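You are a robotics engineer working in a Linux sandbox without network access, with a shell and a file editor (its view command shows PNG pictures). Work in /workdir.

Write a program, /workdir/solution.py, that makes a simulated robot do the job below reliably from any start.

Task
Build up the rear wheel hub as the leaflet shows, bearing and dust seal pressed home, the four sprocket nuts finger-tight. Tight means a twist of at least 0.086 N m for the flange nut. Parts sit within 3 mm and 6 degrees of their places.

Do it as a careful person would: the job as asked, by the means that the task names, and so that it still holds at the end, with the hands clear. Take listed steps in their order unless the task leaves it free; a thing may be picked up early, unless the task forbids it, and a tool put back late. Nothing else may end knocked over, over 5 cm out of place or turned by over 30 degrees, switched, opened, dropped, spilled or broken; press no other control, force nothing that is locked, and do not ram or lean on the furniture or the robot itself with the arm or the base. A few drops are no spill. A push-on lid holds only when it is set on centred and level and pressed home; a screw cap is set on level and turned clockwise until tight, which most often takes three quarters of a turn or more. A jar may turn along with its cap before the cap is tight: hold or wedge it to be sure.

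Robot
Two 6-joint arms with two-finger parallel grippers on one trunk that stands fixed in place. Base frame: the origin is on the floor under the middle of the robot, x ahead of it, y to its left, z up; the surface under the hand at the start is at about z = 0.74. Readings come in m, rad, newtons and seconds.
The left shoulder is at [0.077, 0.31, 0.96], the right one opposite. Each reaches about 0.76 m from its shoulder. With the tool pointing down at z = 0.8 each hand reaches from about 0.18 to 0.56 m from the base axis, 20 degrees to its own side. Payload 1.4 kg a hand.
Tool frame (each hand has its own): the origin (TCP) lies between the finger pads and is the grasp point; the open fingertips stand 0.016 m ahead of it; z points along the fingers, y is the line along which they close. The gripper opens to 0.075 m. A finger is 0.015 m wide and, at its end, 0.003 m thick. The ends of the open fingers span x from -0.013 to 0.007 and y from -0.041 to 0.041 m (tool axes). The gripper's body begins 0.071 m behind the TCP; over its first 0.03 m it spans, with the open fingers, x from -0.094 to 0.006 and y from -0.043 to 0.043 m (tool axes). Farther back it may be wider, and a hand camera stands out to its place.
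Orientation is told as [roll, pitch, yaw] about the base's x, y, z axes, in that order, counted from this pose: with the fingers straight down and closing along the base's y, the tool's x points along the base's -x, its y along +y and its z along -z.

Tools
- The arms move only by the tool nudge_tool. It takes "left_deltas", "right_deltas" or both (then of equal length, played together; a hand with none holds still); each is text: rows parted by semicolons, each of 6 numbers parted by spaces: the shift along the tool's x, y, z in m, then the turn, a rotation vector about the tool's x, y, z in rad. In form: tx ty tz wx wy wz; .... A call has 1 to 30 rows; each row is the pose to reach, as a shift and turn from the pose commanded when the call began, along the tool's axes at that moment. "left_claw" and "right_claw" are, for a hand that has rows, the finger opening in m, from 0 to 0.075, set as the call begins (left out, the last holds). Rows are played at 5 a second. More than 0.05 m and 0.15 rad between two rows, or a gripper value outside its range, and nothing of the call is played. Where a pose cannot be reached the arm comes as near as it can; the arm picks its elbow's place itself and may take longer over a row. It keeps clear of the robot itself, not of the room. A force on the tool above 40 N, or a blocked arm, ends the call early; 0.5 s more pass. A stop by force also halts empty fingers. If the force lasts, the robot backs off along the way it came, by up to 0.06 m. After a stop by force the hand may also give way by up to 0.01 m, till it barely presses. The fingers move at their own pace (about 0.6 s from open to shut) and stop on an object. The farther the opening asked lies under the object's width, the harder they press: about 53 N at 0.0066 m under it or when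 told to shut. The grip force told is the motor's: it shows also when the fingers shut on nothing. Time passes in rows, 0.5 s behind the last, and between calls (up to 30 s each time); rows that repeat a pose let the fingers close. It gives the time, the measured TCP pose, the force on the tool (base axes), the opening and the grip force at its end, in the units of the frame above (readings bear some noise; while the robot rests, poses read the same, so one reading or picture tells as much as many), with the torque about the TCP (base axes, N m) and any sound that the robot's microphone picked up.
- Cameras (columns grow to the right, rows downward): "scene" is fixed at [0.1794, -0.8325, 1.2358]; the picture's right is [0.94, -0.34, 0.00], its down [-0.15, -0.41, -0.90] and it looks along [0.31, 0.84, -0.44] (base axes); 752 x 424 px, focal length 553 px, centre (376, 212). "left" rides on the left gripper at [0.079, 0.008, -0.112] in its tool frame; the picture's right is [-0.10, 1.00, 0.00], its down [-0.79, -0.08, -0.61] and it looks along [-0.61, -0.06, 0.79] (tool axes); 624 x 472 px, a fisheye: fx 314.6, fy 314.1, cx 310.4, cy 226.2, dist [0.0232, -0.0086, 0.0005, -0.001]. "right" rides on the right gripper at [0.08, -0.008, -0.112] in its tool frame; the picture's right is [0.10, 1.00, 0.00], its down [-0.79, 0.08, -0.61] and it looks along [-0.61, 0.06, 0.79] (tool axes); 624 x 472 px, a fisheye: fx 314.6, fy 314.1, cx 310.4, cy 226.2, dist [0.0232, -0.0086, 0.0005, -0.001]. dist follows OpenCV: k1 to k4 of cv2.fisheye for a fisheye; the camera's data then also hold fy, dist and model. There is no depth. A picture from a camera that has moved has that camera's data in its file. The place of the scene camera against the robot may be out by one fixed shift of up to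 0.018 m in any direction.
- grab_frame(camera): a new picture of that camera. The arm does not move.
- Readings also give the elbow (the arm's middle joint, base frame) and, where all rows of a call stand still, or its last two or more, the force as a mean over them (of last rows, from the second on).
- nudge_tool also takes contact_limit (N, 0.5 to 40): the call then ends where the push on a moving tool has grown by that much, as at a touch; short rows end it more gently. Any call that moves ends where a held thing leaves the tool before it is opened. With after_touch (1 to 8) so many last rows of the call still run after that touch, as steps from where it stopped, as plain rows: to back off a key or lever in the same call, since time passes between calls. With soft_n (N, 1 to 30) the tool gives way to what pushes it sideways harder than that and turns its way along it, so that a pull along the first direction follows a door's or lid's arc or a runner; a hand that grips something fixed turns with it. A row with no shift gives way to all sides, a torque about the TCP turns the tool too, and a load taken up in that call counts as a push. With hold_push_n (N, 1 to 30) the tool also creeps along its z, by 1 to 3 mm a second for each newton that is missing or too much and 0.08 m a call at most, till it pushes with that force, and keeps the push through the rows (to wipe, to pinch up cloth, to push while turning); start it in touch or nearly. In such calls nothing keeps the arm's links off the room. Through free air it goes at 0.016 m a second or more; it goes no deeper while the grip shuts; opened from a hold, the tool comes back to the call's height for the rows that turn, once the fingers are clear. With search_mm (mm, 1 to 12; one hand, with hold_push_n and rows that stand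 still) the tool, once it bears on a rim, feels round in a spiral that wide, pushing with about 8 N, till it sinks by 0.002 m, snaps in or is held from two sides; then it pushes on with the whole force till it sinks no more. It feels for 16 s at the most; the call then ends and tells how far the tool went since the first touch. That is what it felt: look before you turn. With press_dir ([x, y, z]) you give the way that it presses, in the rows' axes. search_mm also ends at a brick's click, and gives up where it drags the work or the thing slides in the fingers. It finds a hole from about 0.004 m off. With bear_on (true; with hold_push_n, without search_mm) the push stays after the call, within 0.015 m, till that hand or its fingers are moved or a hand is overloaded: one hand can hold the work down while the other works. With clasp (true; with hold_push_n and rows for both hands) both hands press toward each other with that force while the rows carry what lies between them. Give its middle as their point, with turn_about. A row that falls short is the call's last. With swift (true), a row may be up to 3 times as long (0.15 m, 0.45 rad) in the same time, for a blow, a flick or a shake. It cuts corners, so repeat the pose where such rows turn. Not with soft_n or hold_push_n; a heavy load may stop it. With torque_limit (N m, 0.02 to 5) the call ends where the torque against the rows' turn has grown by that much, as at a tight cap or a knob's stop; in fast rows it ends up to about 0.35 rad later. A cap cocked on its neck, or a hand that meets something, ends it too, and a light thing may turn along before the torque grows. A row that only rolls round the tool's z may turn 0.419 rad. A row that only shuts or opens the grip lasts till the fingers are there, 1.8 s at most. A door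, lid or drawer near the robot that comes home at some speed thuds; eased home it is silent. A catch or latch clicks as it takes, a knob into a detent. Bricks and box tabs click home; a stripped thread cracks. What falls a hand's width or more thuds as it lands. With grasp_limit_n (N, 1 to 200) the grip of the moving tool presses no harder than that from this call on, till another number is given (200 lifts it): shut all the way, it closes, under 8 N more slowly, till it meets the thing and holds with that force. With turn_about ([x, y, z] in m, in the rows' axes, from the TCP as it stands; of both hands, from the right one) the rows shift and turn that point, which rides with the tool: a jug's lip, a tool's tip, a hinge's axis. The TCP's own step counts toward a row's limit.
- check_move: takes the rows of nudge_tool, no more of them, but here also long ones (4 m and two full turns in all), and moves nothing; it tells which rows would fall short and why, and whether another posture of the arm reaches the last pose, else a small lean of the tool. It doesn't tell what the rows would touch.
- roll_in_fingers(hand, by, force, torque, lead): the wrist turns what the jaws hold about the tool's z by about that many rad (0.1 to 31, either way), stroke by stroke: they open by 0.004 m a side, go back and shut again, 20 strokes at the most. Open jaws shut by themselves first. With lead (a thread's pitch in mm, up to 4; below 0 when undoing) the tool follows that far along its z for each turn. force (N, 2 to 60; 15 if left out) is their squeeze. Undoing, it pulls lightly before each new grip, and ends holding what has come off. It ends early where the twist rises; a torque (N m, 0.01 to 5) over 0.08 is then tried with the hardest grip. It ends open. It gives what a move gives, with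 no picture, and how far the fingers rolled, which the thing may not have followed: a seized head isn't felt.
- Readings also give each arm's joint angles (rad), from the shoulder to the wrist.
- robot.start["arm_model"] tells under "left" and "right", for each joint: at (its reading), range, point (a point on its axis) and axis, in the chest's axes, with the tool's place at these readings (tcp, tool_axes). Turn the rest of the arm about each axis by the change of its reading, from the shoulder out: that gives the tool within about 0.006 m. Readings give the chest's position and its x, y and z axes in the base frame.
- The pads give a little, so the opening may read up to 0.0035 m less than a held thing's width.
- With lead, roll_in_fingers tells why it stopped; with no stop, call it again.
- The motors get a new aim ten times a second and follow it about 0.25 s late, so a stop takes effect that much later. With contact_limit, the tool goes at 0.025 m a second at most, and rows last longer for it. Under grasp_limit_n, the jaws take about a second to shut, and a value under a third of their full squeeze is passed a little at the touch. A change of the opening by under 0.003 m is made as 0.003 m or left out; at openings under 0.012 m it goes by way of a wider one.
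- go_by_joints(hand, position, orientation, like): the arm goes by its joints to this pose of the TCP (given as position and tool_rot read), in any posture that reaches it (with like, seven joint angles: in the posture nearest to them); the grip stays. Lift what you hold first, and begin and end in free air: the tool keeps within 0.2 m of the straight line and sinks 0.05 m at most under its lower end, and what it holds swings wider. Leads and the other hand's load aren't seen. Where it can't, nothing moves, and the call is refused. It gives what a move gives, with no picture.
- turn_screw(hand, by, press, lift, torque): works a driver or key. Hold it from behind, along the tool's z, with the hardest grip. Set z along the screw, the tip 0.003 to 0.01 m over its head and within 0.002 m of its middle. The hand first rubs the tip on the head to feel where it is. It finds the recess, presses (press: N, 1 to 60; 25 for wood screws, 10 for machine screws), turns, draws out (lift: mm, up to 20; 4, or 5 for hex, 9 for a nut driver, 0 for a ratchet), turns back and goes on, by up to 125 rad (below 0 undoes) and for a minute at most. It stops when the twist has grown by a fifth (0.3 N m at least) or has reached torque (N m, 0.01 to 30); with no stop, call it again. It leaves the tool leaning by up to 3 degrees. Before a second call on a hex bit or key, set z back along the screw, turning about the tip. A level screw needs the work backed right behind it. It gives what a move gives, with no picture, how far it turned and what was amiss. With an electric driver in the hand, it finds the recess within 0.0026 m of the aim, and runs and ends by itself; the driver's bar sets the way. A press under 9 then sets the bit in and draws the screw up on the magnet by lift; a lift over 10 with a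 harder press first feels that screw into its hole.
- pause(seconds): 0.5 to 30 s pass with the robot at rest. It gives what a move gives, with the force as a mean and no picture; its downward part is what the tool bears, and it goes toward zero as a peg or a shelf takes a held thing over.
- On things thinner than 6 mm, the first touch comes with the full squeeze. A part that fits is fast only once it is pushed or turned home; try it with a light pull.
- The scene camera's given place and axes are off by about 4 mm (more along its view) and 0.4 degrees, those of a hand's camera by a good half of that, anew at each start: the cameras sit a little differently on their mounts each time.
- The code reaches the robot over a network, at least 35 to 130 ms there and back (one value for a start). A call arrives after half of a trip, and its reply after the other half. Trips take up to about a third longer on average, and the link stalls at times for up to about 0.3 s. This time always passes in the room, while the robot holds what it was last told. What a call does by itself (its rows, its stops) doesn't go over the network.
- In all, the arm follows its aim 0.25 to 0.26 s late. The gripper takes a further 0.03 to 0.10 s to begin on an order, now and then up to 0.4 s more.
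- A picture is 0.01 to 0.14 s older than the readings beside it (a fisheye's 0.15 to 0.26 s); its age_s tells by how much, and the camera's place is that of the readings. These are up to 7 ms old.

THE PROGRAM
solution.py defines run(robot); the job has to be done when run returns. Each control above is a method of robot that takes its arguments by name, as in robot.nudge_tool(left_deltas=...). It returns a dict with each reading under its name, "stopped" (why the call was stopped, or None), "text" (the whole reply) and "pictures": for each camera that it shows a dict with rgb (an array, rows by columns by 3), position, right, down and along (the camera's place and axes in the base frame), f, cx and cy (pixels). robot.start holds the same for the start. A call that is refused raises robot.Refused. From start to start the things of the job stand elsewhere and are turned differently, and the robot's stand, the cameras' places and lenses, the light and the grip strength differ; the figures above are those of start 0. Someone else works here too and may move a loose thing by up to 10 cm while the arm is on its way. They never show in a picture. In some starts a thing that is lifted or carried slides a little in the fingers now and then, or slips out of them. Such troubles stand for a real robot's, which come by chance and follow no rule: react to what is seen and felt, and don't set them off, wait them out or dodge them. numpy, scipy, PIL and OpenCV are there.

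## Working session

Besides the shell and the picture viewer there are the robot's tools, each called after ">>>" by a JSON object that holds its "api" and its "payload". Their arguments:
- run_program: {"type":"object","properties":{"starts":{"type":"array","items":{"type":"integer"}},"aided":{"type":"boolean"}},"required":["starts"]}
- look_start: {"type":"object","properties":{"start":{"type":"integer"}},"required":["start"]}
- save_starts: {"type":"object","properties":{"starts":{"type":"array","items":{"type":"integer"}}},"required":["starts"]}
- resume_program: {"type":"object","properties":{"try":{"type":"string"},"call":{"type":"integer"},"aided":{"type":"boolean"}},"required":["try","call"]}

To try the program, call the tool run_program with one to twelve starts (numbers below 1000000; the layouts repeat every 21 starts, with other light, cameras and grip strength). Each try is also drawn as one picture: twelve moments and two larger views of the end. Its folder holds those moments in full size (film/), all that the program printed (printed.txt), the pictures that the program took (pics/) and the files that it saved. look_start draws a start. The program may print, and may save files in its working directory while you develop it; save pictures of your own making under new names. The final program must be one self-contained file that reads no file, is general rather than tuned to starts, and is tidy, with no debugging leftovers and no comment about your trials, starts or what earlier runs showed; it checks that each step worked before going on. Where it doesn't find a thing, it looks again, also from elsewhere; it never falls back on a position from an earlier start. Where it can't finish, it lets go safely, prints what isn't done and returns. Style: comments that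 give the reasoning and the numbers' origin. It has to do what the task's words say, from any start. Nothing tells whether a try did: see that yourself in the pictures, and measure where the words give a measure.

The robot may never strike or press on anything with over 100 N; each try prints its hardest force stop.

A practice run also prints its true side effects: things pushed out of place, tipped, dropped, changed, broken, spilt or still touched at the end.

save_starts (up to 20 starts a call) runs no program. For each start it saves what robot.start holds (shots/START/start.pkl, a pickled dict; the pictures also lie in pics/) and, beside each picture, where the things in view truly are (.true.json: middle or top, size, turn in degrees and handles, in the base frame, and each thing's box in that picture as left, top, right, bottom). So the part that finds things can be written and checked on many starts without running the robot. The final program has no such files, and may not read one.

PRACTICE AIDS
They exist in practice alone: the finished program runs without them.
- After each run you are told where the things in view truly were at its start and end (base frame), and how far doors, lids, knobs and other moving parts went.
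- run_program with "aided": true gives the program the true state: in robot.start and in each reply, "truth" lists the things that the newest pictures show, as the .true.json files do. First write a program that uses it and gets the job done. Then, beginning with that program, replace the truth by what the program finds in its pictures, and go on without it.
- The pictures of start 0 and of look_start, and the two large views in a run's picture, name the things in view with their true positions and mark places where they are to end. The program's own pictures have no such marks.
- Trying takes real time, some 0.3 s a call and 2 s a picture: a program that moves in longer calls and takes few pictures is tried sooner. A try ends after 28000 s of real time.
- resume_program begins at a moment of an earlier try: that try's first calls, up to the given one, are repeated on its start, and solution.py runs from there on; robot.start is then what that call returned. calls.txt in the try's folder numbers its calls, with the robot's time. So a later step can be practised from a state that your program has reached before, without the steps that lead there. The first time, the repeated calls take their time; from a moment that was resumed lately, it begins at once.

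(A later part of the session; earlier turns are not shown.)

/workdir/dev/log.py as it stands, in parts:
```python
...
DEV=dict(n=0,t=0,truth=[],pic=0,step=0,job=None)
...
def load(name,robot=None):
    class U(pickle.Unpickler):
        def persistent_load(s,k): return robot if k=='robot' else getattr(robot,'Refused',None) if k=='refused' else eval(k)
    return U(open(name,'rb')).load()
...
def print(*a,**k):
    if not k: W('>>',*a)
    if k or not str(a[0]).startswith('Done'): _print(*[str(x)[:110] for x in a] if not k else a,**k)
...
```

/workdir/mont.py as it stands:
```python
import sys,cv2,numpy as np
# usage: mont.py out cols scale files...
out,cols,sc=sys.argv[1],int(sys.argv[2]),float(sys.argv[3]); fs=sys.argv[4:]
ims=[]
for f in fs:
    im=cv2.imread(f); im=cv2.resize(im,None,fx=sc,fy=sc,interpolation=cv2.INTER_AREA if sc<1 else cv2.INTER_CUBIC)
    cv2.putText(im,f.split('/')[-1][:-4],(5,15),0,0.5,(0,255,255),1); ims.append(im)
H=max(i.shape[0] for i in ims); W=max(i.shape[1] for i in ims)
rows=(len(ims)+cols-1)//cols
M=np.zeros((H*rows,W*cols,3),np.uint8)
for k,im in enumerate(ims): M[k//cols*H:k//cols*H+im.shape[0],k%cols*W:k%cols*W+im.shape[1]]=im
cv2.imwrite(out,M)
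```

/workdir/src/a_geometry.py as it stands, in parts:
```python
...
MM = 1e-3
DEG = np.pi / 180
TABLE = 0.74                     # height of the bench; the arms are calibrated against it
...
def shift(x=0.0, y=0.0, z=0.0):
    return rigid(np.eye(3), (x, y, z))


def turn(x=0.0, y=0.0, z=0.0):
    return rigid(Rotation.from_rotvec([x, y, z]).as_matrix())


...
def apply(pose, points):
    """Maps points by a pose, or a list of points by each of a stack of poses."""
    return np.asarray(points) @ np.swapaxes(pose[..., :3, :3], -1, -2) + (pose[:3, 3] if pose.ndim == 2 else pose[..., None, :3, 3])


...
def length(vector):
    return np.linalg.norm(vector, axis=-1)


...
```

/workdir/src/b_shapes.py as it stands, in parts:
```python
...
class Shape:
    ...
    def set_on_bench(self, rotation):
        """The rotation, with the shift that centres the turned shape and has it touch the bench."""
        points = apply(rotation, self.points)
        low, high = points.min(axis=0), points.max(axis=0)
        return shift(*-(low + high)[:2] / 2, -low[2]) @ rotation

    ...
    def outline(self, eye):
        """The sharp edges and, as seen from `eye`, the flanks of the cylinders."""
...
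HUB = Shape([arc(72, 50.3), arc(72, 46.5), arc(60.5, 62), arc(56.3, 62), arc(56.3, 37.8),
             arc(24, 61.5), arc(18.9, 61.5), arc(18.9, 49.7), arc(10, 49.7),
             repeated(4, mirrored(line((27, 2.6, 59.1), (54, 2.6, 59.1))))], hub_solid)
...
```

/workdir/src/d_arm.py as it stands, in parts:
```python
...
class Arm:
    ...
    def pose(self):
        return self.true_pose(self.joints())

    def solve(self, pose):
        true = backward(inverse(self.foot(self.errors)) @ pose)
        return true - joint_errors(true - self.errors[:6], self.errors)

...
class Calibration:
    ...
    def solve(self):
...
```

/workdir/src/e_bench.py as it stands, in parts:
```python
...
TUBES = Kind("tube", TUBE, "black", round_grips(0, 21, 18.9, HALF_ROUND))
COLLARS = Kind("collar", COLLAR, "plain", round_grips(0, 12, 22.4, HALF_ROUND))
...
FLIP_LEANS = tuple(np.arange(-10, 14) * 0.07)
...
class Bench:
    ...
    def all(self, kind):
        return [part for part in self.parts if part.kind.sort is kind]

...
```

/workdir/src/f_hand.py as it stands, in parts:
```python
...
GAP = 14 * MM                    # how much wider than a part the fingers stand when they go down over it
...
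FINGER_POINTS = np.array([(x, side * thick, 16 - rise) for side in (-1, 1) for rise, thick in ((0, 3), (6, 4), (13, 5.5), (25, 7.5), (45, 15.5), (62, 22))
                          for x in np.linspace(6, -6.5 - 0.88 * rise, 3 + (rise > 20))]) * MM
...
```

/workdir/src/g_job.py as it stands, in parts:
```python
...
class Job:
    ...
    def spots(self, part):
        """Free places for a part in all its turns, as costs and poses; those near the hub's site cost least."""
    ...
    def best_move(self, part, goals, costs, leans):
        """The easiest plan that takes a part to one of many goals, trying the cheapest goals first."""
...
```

```bash
cd /workdir; for s in 9 8 17; do echo "== $s"; sed -n '/CHECKPOINT 01/,$p' runs/036_start$s/log.txt | grep -v "CHECKPOINT" | head -52 | cut -c1-190; done
```

```text
== 9
#57 t114 flip collar left lean 0.70 cost 1.01 [595.7 166.6] -> [350.6 174.6]
#60 t146 sight collar m 0.46 moved [0.5 0.4 -0.1 0.0 0.0 -0.0] z -0.1
#64 t150 miss [0.7 2.0 -10.9 0.5 -0.2 -1.9]
#66 t152 miss [0.2 6.4 -11.1 1.0 -0.1 0.3]
#68 t154 sight collar m 0.59 moved [-0.2 0.1 -0.8 0.0 0.0 3.7] z -0.8
#68 t154 miss [-0.2 5.2 -12.3 0.7 0.4 4.0]
#70 t156 miss [0.2 -2.0 -10.4 -0.5 -0.2 2.3]
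#70 t156 >> collar topple: the fingers don't get round the collar
#71 t158 flip nut right lean 0.63 cost 1.05 [399.3 -336.6] -> [363.0 185.3]
#76 t169 sight nut m 0.59 moved [0.9 -0.4 0.0 0.0 0.0 -1.1] z 0.0
#80 t173 miss [0.7 -0.7 -1.1 -0.4 0.0 -0.9]
#82 t176 grip w12.2 m 0.63 off [-0.0 -0.2 -0.1 0.1 -0.1 0.4]
#97 t208 identify nut [357.5 177.5] -> 1 [-2. 16.  3.] [[0.38], [0.55], [0.42]] TRUE ('[-2.5 -0.5 -2.0]', 101)
#97 t208 find nut [0.363 0.185] ['nut']
#99 t211 sight nut m 0.55 moved [-1.2 0.0 0.2 0.0 0.0 5.1] z 0.2
#99 t211 identify nut [357.5 177.5] -> 1 [-2. 16.  3.] [[0.38], [0.55], [0.42]] TRUE ('[-2.5 -0.5 -2.0]', 101)
#99 t211 find nut [0.4  0.04] ['nut']
#101 t216 identify nut [357.5 177.5] -> 1 [18. 51.  9.] [[0.38, 0.56], [0.55, 0.67], [0.42, 0.45]] TRUE ('[-2.5 -0.5 -2.0]', 101)
#101 t216 find nut [0.4  0.36] []
#101 t216 STATE nut n4/4 p1 T101
#101 t216 flip nut left lean 0.49 cost 1.02 [356.9 180.9] -> [448.3 500.0]
#104 t223 sight nut m 0.58 moved [-0.5 -3.2 -0.0 0.0 0.0 2.0] z -0.0
#106 t225 sight nut m 0.60 moved [-0.6 -0.2 0.3 0.0 0.0 2.5] z 0.3
#108 t228 sight nut m 0.48 moved [1.1 0.3 0.4 0.0 0.0 0.6] z 0.4
#108 t228 miss [3.1 -2.9 -1.6 -0.8 -0.4 0.5]
#110 t230 sight nut m 0.59 moved [-0.4 -0.4 0.2 0.0 0.0 -0.3] z 0.2
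#110 t230 miss [3.3 -3.5 -1.0 -0.7 -0.3 -0.2]
#112 t232 sight nut m 0.54 moved [0.3 -0.1 0.1 0.0 0.0 0.1] z 0.1
#112 t232 miss [2.8 -2.9 -1.9 -0.6 -0.1 -0.1]
#114 t234 sight nut m 0.53 moved [1.0 0.2 0.9 0.0 0.0 -4.0] z 0.9
#114 t234 miss [2.4 -2.8 -2.0 -0.9 -0.0 -4.3]
#116 t237 grip w15.9 m 0.46 off [-0.5 4.7 0.1 1.8 0.2 4.4]
#129 t261 identify nut [440.0 497.5] -> 0 [39. 19.  7.] [[0.65], [0.54], [0.45]] TRUE ('[3.0 -5.5 0.0]', 0)
#129 t261 find nut [0.448 0.5  ] []
#129 t261 STATE nut n4/4 p0 T0
#129 t261 flip damper left lean 0.07 cost 0.82 [307.2 99.0] -> [380.9 591.9]
#136 t273 miss [-0.5 1.7 0.4 0.2 0.3 0.1]
#138 t275 miss [-0.5 -0.5 0.4 -0.0 0.1 -0.2]
#140 t278 grip w30.0 m 0.71 off [0.0 -1.3 1.1 0.0 -0.3 -0.5]
#153 t302 find damper [0.381 0.592] ['damper']
#155 t306 sight nut m 0.59 moved [1.5 -0.4 0.3 0.0 0.0 -0.9] z 0.3
#155 t306 find damper [0.4  0.52] ['damper']
#157 t311 find damper [0.55 0.52] ['damper']
#159 t318 find damper [0.4  0.36] ['damper']
#161 t325 find damper [0.55 0.36] ['damper']
#163 t332 find damper [0.7  0.52] ['damper']
#163 t332 STATE damper n3/4 p0 T0
== 8
#57 t111 flip tube left lean 0.56 cost 0.76 [428.0 183.4] -> [480.0 184.2]
#64 t147 sight tube m 0.52 moved [0.0 -0.1 0.5 0.0 0.0 7.0] z 0.5
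#64 t147 miss [-0.2 -0.1 -0.4 0.0 0.1 6.8]
#66 t149 grip w17.7 m 0.49 off [-1.9 0.5 -0.9 0.2 0.3 7.2]
#79 t172 sight damper m 0.86 moved [-2.6 0.6 -0.7 0.0 0.0 0.1] z -0.7
#79 t172 identify tube [487.5 195.0] -> 1 [-8. 69.] [[0.36], [0.86]] TRUE ('[0.5 11.0 -3.0]', 90)
#79 t172 find tube [0.48  0.184] []
#79 t172 STATE tube n1/1 p1 T90
#79 t172 flip tube left lean 0.56 cost 1.14 [491.1 203.6] -> [448.1 544.7]
#86 t182 miss [-4.0 -0.5 -9.7 0.1 0.7 -0.1]
#88 t184 miss [-3.0 -1.0 -8.7 -0.2 1.1 -0.5]
#90 t186 miss [-4.5 -0.1 -9.0 -0.0 0.7 0.1]
#92 t188 miss [-4.1 0.3 -9.5 0.2 0.6 0.3]
#92 t188 >> Setback the fingers don't get round the tube
#93 t190 STATE tube n1/1 p1 T90
#93 t190 flip tube left lean 0.56 cost 1.15 [491.9 206.2] -> [448.1 544.7]
#101 t198 miss [-4.1 -0.7 -8.8 -0.0 1.1 -0.3]
#103 t200 miss [-3.8 -1.2 -8.4 -0.4 0.7 -0.2]
#105 t202 miss [-2.7 -0.5 -8.5 -0.4 0.8 -0.2]
#107 t204 miss [-4.3 -0.6 -9.3 0.1 0.6 0.5]
#107 t204 >> Setback the fingers don't get round the tube
#108 t206 STATE tube n1/1 p1 T90
#108 t206 flip tube left lean 0.56 cost 1.10 [491.4 204.9] -> [448.1 544.7]
#116 t214 miss [-1.7 -1.0 -10.2 0.5 0.4 -0.8]
#118 t216 miss [-5.0 -0.2 -8.7 -0.2 0.7 0.1]
#120 t218 miss [-4.0 -0.3 -9.1 -0.0 0.9 0.4]
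#122 t220 miss [-3.0 -0.5 -9.9 0.2 0.5 -0.1]
#122 t220 >> Setback the fingers don't get round the tube
#123 t222 STATE tube n1/1 p1 T90
#123 t222 flip tube left lean 0.56 cost 1.12 [491.3 204.9] -> [448.1 544.7]
#131 t230 miss [-0.8 -0.5 -10.3 0.2 0.0 -0.3]
#133 t232 miss [-4.0 -0.3 -9.5 0.3 0.8 0.2]
#135 t234 miss [-4.8 0.4 -9.2 0.0 1.1 -0.1]
#137 t236 miss [-4.6 -1.5 -9.4 0.1 1.0 0.1]
#137 t236 >> Setback the fingers don't get round the tube
#138 t238 STATE tube n1/1 p1 T90
#138 t238 flip tube left lean 0.56 cost 1.12 [491.0 205.6] -> [448.1 544.7]
#146 t246 miss [-1.8 -1.1 -9.4 -0.1 0.3 -0.7]
#148 t248 miss [-4.8 0.6 -9.2 0.3 1.0 -0.1]
#150 t250 miss [-3.1 -0.8 -8.8 -0.2 0.6 0.3]
#152 t252 miss [-2.9 -0.3 -9.0 -0.2 0.6 0.3]
#152 t252 >> Setback the fingers don't get round the tube
#153 t254 STATE tube n1/1 p1 T90
#153 t254 flip tube left lean 0.56 cost 1.12 [491.6 204.9] -> [448.1 544.7]
#161 t262 miss [-2.4 -0.6 -9.8 0.2 0.7 -0.7]
#163 t264 miss [-2.9 -1.1 -9.5 0.2 0.7 -0.2]
#165 t266 miss [-4.1 -0.9 -9.6 0.1 0.5 0.2]
#167 t268 miss [-2.4 -0.3 -8.8 -0.3 0.7 -0.3]
#167 t268 >> Setback the fingers don't get round the tube
#168 t270 >> damper topple: cannot topple damper
#169 t276 >> nut topple: cannot topple nut
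== 17
#56 t107 flip nut right lean 0.77 cost 1.12 [406.2 -421.4] -> [357.0 -314.7]
#60 t144 sight nut m 0.65 moved [1.4 -5.4 0.4 0.0 0.0 -2.0] z 0.4
#60 t144 sight nut m 0.67 moved [2.3 -3.8 0.4 0.0 0.0 1.6] z 0.4
#62 t146 sight nut m 0.63 moved [0.4 -2.5 1.2 0.0 0.0 -2.5] z 1.2
#64 t149 sight nut m 0.37 moved [0.0 0.0 1.2 0.0 0.0 0.0] z 1.2
#64 t149 >> nut topple: the nut isn't where it was
#68 t154 sight nut m 0.80 moved [-2.3 1.4 0.1 0.0 0.0 -1.9] z 0.1
#68 t154 identify nut [405.0 -422.5] -> 0 [58. 28. 29.] [[0.78], [0.62], [0.61]] TRUE ('[1.0 3.5 0.0]', 0)
#68 t154 find nut [ 0.408 -0.429] []
#68 t154 >> damper topple: cannot topple damper
#68 t154 flip collar right lean 0.49 cost 1.04 [339.3 101.3] -> [365.4 249.4]
#71 t167 sight collar m 0.44 moved [-1.8 -0.1 -0.9 0.0 0.0 0.0] z -0.9
#71 t167 sight tube m 0.56 moved [-0.9 0.4 0.8 0.0 0.0 -0.0] z 0.8
#73 t169 sight collar m 0.44 moved [-0.5 0.2 -0.6 0.0 0.0 0.2] z -0.6
#75 t171 sight collar m 0.43 moved [-0.8 -0.4 -0.5 0.0 0.0 -0.6] z -0.5
#75 t171 miss [-0.2 -1.2 -1.0 -0.1 -0.0 -0.6]
#77 t173 grip w21.5 m 0.56 off [0.1 -0.6 -1.4 -0.0 0.0 -0.4]
#91 t202 identify collar [362.5 235.0] -> 1 [-10.  29.] [[0.35], [0.57]] TRUE ('[0.5 1.0 -5.0]', 90)
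#91 t202 identify collar [457.5 602.5] -> 1 [0. 3.] [[0.0], [0.61]] TRUE ('[-94.5 -366.5 -5.0]', 90)
#91 t202 find collar [0.365 0.249] []
#91 t202 STATE collar n1/1 p1 T90
#91 t202 flip collar left lean 0.63 cost 1.54 [467.4 613.6] -> [385.5 470.5]
#94 t209 sight collar m 0.19 moved [0.0 0.0 0.8 -0.0 0.0 0.0] z 0.8
#94 t209 >> Setback the collar isn't where it was
#98 t213 find collar [0.467 0.614] ['collar']
#100 t216 find collar [0.4  0.52] ['collar']
#102 t218 identify collar [697.5 182.5] -> 1 [ 4. 14.] [[0.39, 0.91], [0.62, 0.85]] TRUE ('[-334.5 53.5 -5.0]', 90)
#102 t218 find collar [0.55 0.52] []
#102 t218 STATE collar n1/1 p1 T90
#104 t225 miss [-0.5 -1.1 -0.5 -0.3 0.3 0.4]
#105 t225 sight collar m 0.29 moved [0.0 0.0 1.0 0.0 0.0 0.0] z 1.0
#105 t225 >> Setback the collar isn't where it was
#110 t233 identify collar [697.5 172.5] -> 1 [-18.  42.] [[0.3], [0.69]] TRUE ('[-334.5 63.5 -5.0]', 90)
#110 t233 find collar [0.701 0.165] []
#110 t233 STATE collar n1/1 p1 T90
```

View /workdir/runs/036_start9/film.png

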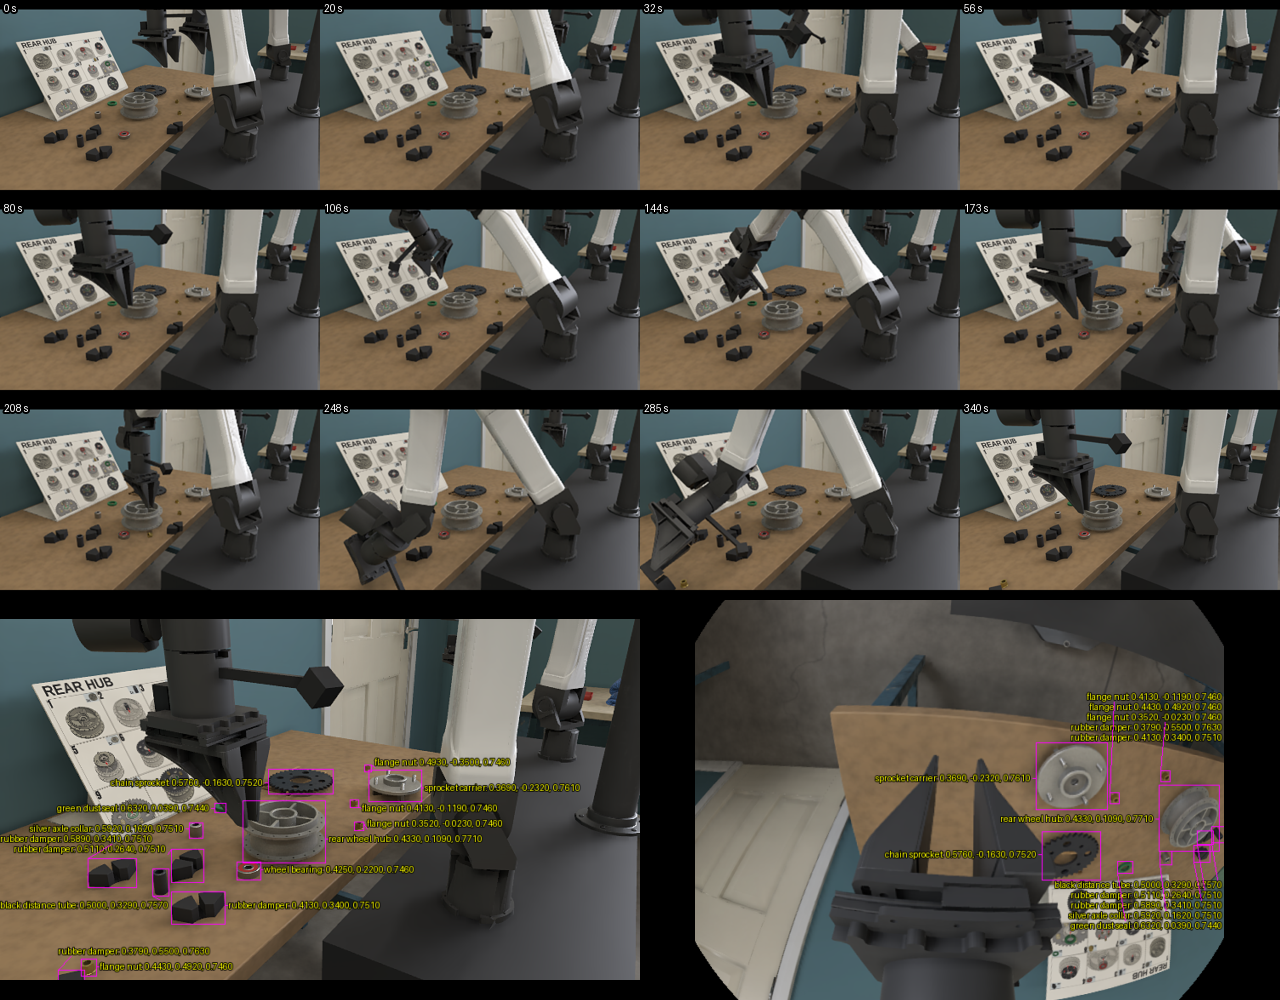

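```bash
cd /workdir; ls runs/036_start8/film; grep -h "Setback\|tilted" runs/034_start{0,10,15}/printed.txt | cut -c1-200; python mont.py v/m1.png 2 1 $(ls runs/036_start8/film/*.* | sed -n '6p;8p;9p;10p') $(ls runs/036_start9/film/*.* | sed -n '7p;10p')
```

```text
00_0s.png
01_18s.png
02_30s.png
03_52s.png
04_78s.png
05_94s.png
06_141s.png
07_159s.png
08_188s.png
09_222s.png
10_248s.png
11_285s.png
Setback 4 the bearing isn't where it was dt 0.0 
Setback 14 the damper slipped out of the fingers dt 2.1 rise 77
  tilted []
Setback 0 the damper isn't where it was dt 0.0 
Setback 9 the grip on the nut is 11.9 mm wide dt 0.0 
Setback 10 the carrier slipped out of the fingers dt 2.3 rise 69
  tilted []
Setback 9 the collar slipped out of the fingers dt 2.3 rise 76
  tilted []
```

View /workdir/v/m1.png

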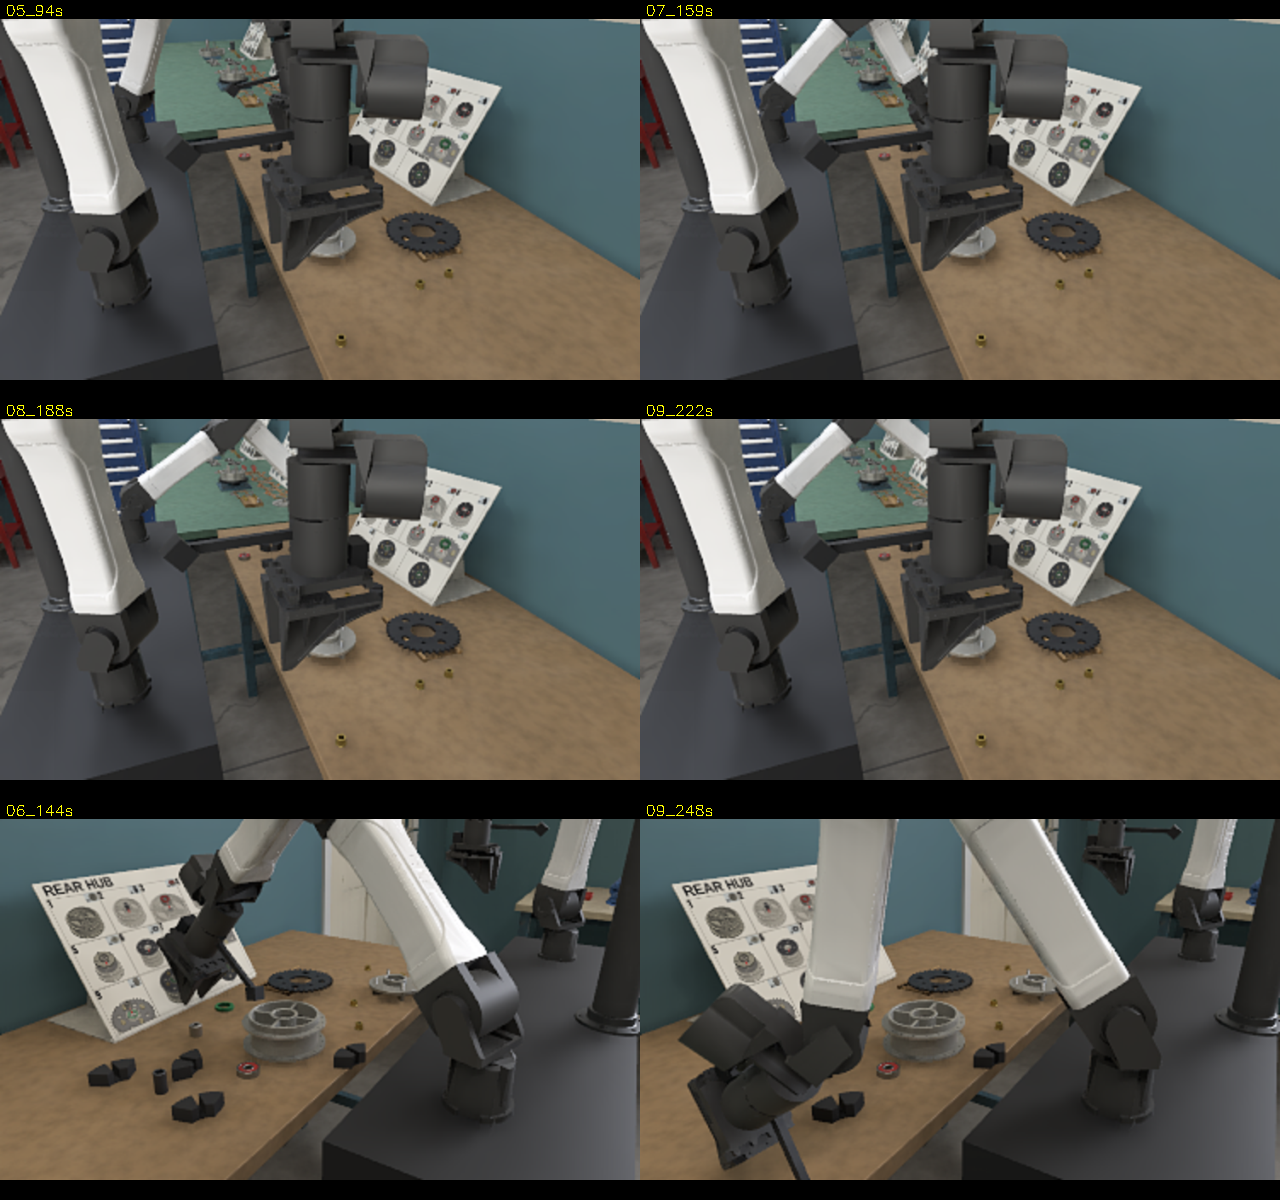

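```bash
cd /workdir; cat dev/off.py | head -60; tail -3 runs/036_start8/arrive.txt; grep -n "nudge" runs/036_start8/calls.txt | sed -n '45,50p' | cut -c1-250; ls runs/036_start8/d | head -40 | tr '\n' ' '
```

```text
import sys,glob,pickle,time; sys.path.insert(0,'/workdir/dev')
exec(''.join(open(f).read() for f in sorted(glob.glob('/workdir/src/[a-z]_*.py'))))
np.set_printoptions(precision=4,suppress=True,linewidth=200)
class FakeArm:
    def __init__(s,cam,tool,side): s.cam,s.tool,s.side=cam,tool,side
    def true_pose(s,q): return s.tool
    def mount(s): return inverse(s.tool)@s.cam
def mkview(l,raw=False):
    cam,tool=l['raw'] if raw else (l['camera'],l['tool'])
    return View(dict(rgb=l['rgb'],f=l['focal'][0],fy=l['focal'][1],cx=l['centre'][0],cy=l['centre'][1],dist=l['bend'][:4][::-1]),FakeArm(cam,tool,l['side']),None,l['opening'])
def sheet(ims,cols,name='/workdir/v/m.png',size=None):
    if size: ims=[cv2.resize(i,(size,size*i.shape[0]//i.shape[1]),interpolation=cv2.INTER_AREA) for i in ims]
    while len(ims)%cols: ims.append(ims[0]*0)
    cv2.imwrite(name,np.vstack([np.hstack(ims[i:i+cols]) for i in range(0,len(ims),cols)]))
SURV=[0,1,2,3,4,5,6,7,8,9,13,19]
def surv(i): return pickle.load(open(f'/workdir/runs/028_start{i}/survey.pkl','rb'))
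def truth_pose(t):
    T=upright((*t['centre'][:2],t['foot_top_z'][0]),t['yaw']*DEG)
    return T
_x=open('/workdir/dev/xlib.py').read(); exec(_x[_x.index('def draw('):_x.index('def look_pose')])
import json
def loadpic(f):
    p={k:(np.array(v) if isinstance(v,list) else v) for k,v in json.load(open(f[:-4]+'.json')).items()}; p['rgb']=cv2.imread(f)[...,::-1].copy(); return p
def alltruth(i):
    out=[]
    for f in glob.glob(f'/workdir/shots/{i}/pics/*.true.json'):
        for t in json.load(open(f))['things']:
            if not any(t['name']==o['name'] and t['centre']==o['centre'] for o in out): out.append(t)
    return out
def rawarms(i):
    class FR: start=pickle.load(open(f'/workdir/shots/{i}/start.pkl','rb'))
    return {h:Arm(FR,h,dict(FR.start)) for h in SHOULDERS}
def rawview(arms,f,opening=.05):
    a=arms[f[:-4].split('_')[-1]]; p=loadpic(f); return View(p,a,a.joints(camera_pose(p)@inverse(a.given_mount)),opening)
def LOG(*a): pass
_x=open('/workdir/dev/log.py').read(); exec(_x[_x.index('import pickle'):_x.index('def LOG')]); 
class NoRobot:
    class Refused(Exception): pass
def kload(f):
    K=load(f,NoRobot); v=K['view']; v.image=cv2.GaussianBlur(v.rgb.astype(np.float32),(0,0),.6); return K
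162 1 0 35 0.49245 0.21183 0.76049 -0.00332 -0.00108 -0.00895 0.00362 0.01124 -0.00361 -0.00418 -0.00044 -0.00798 -0.005 0.01424 -0.00096
164 1 0 36 0.49302 0.21133 0.76055 -0.00286 -0.00049 -0.00928 0.00303 0.00704 0.0002 -0.00513 -0.00075 -0.008 -0.00397 0.01745 -0.002
166 1 0 37 0.49217 0.21058 0.76049 -0.00216 -0.00024 -0.0087 -0.00338 0.01211 0.00202 -0.00595 -0.00089 -0.008 -0.0031 0.01946 -0.00194
78:78 171.9 s nudge_tool
80:80 176.2 s nudge_tool
81:81 178.1 s nudge_tool
83:83 180.2 s nudge_tool
85:85 182.3 s nudge_tool
87:87 184.3 s nudge_tool
0060_sight.jpg 0062_sight.jpg 0064_sight.jpg 0066_grip.jpg 0079_identify194.jpg 0079_sight.jpg 0082_sight.jpg 0084_sight.jpg 0086_sight.jpg 0088_sight.jpg 0090_sight.jpg 0092_sight.jpg 0097_sight.jpg 0099_sight.jpg 0101_sight.jpg 0103_sight.jpg 0105_sight.jpg 0107_sight.jpg 0112_sight.jpg 0114_sight.jpg 0116_sight.jpg 0118_sight.jpg 0120_sight.jpg 0122_sight.jpg 0127_sight.jpg 0129_sight.jpg 0131_sight.jpg 0133_sight.jpg 0135_sight.jpg 0137_sight.jpg 0142_sight.jpg 0144_sight.jpg 0146_sight.jpg 0148_sight.jpg 0150_sight.jpg 0152_sight.jpg 0157_sight.jpg 0159_sight.jpg 0161_sight.jpg 0163_sight.jpg 
```

```bash
cd /workdir; cat > dev/t30.py <<'EOF'
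from off import *
def plan_of(f,kind,rots=None):
    S=load(f,NoRobot); job=S['job']; DEV['job']=job; B=job.bench
    part=B.all(kind)[0]; costs,goals=job.spots(part)
    flips=part.kind.flips or [kind.shape.set_on_bench(turn(*np.multiply(r,DEG))) for r in rots]
    t=time.time(); p=job.best_move(part,np.concatenate([shift(z=2*MM)@goals@f for f in flips]),np.tile(costs,len(flips)),FLIP_LEANS); print('t',time.time()-t)
    h=p.hand; P=part.pose@p.grasp; print(P.round(3),h.solve(P),h.errors[:9]/DEG,h.errors[9:12]); pts=apply(P,h.outline(p.width+GAP)); 
    print('body',(pts[len(FINGER_POINTS):]-[0,0,TABLE])*1e3); print('fingers min',(pts[:len(FINGER_POINTS),2].min()-TABLE)*1e3)
    print([(q.kind.name,q.pose[:2,3].round(3)) for q in B.parts if length(q.pose[:2,3]-P[:2,3])<.2])
np.set_printoptions(precision=2)
plan_of('/workdir/runs/036_start8/ckt1.pkl',TUBES)
plan_of('/workdir/runs/036_start9/ck01.pkl',COLLARS,[(0,80,0)])
EOF
cd dev; python t30.py | tr -s ' ' | paste -sd' ' | sed 's/ t /\nt /g' | cut -c1-1800; cd ..; ls runs/036_start8/pics | tail -3; python mont.py v/m1.png 2 1 runs/036_start8/pics/*092_left.png runs/036_start9/pics/*070_left.png 2>&1 | tail -1
```

```text
t 0.12454700469970703 [[-0.1 -0.99 -0.06 0.49]  [-0.84 0.12 -0.53 0.21]  [ 0.53 0. -0.85 0.76]  [ 0. 0. 0. 1. ]] [ 0.08 1.03 1.41 0.81 0.55 -1.33] [ 0.11 0.54 -0.15 0.85 0.8 -0.44 -0.03 0.25 0.5 ] [0.01 0. 0. ] body [[541.83 237.75 81.36]  [511.04 241.31 81.36]  [481.23 244.76 81.36]  [450.44 248.33 81.36]  [544.85 263.84 64.89]  [514.06 267.4 64.89]  [484.26 270.86 64.89]  [453.46 274.42 64.89]  [548.26 293.3 46.3 ]  [517.47 296.86 46.3 ]  [487.67 300.31 46.3 ]  [456.87 303.88 46.3 ]  [551.57 321.91 28.24]  [520.78 325.48 28.24]  [490.98 328.93 28.24]  [460.19 332.49 28.24]  [552.54 338.91 55.35]  [463.13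 349.26 55.35]  [510.75 369.24 122.1 ]  [515.02 406.18 181.4 ]  [507.87 205.29 153.59]  [509.21 216.9 172.23]  [476.08 208.97 153.59]  [477.43 220.58 172.23]  [505.73 186.77 165.28]  [507.07 198.38 183.92]  [473.94 190.45 165.28]  [475.28 202.06 183.92]] fingers min 3.548114022757898 [('hub', array([0.41, 0.05])), ('damper', array([0.52, 0.3 ])), ('damper', array([0.4 , 0.27])), ('damper', array([0.44, 0.4 ])), ('seal', array([0.56, 0.11])), ('collar', array([0.62, 0.22])), ('nut', array([0.53, 0.03])), ('tube', array([0.49, 0.21]))]
t 0.35170888900756836 [[-0.76 0. 0.65 0.59]  [ 0. 1. 0. 0.17]  [-0.65 0. -0.76 0.77]  [ 0. 0. 0. 1. ]] [-0.32 0.83 1.66 -0.1 -0.21 -0.18] [ 1.16 -0.01 -0.99 3.99 1.61 -3.2 0.15 0.6 0.59] [ 0.01 0. -0. ] body [[539.37 120.6 75.51]  [539.39 151.6 75.52]  [539.4 181.6 75.54]  [539.41 212.6 75.55]  [563.02 120.58 95.56]  [563.03 151.58 95.57]  [563.05 181.58 95.58]  [563.06 212.58 95.6 ]  [589.72 120.56 118.19]  [589.73 151.56 118.2 ]  [589.74 181.56 118.22]  [589.76 212.56 118.23]  [615.65 120.54 140.18]  [615.66 151.54 140.19]  [615.68 181.54 140.2 ]  [615.69 212.54 140.22]  [594.96 121.54 164.59]  [595. 211.54 164.62]  [539.03 166.55 208.95]  [493.77 166.54 262.34]  [459.6 150.64 62.94]  [445.37 150.64 79.72]  [459.61 182.64 62.95]  [445.38 182.64 79.73]  [442.81 150.66 48.71]  [428.59 150.65 65.49]  [442.83 182.66 48.73]  [428.6 182.65 65.51]] fingers min 11.447444734970723 [('hub', array([0.49, 0.05])), ('damper', array([0.51, 0.27])), ('damper', array([0.59, 0.35])), ('bearing', array([0.42, 0.22])), ('seal', array([0.64, 0.04])), ('tube', array([0.5 , 0.34])), ('collar', array([0.6 , 0.17]))]
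192_left.png
194_left.json
194_left.png
```

```bash
cd /workdir
python mont.py v/m1.png 4 0.8 runs/036_start17/d/006{2,4}_sight.jpg runs/036_start17/d/0091_identify* runs/036_start17/d/0102_identify* runs/036_start9/d/0116_grip.jpg runs/036_start9/d/0097_identify* runs/036_start17/d/0075_sight.jpg
```

```text
(no output)
```

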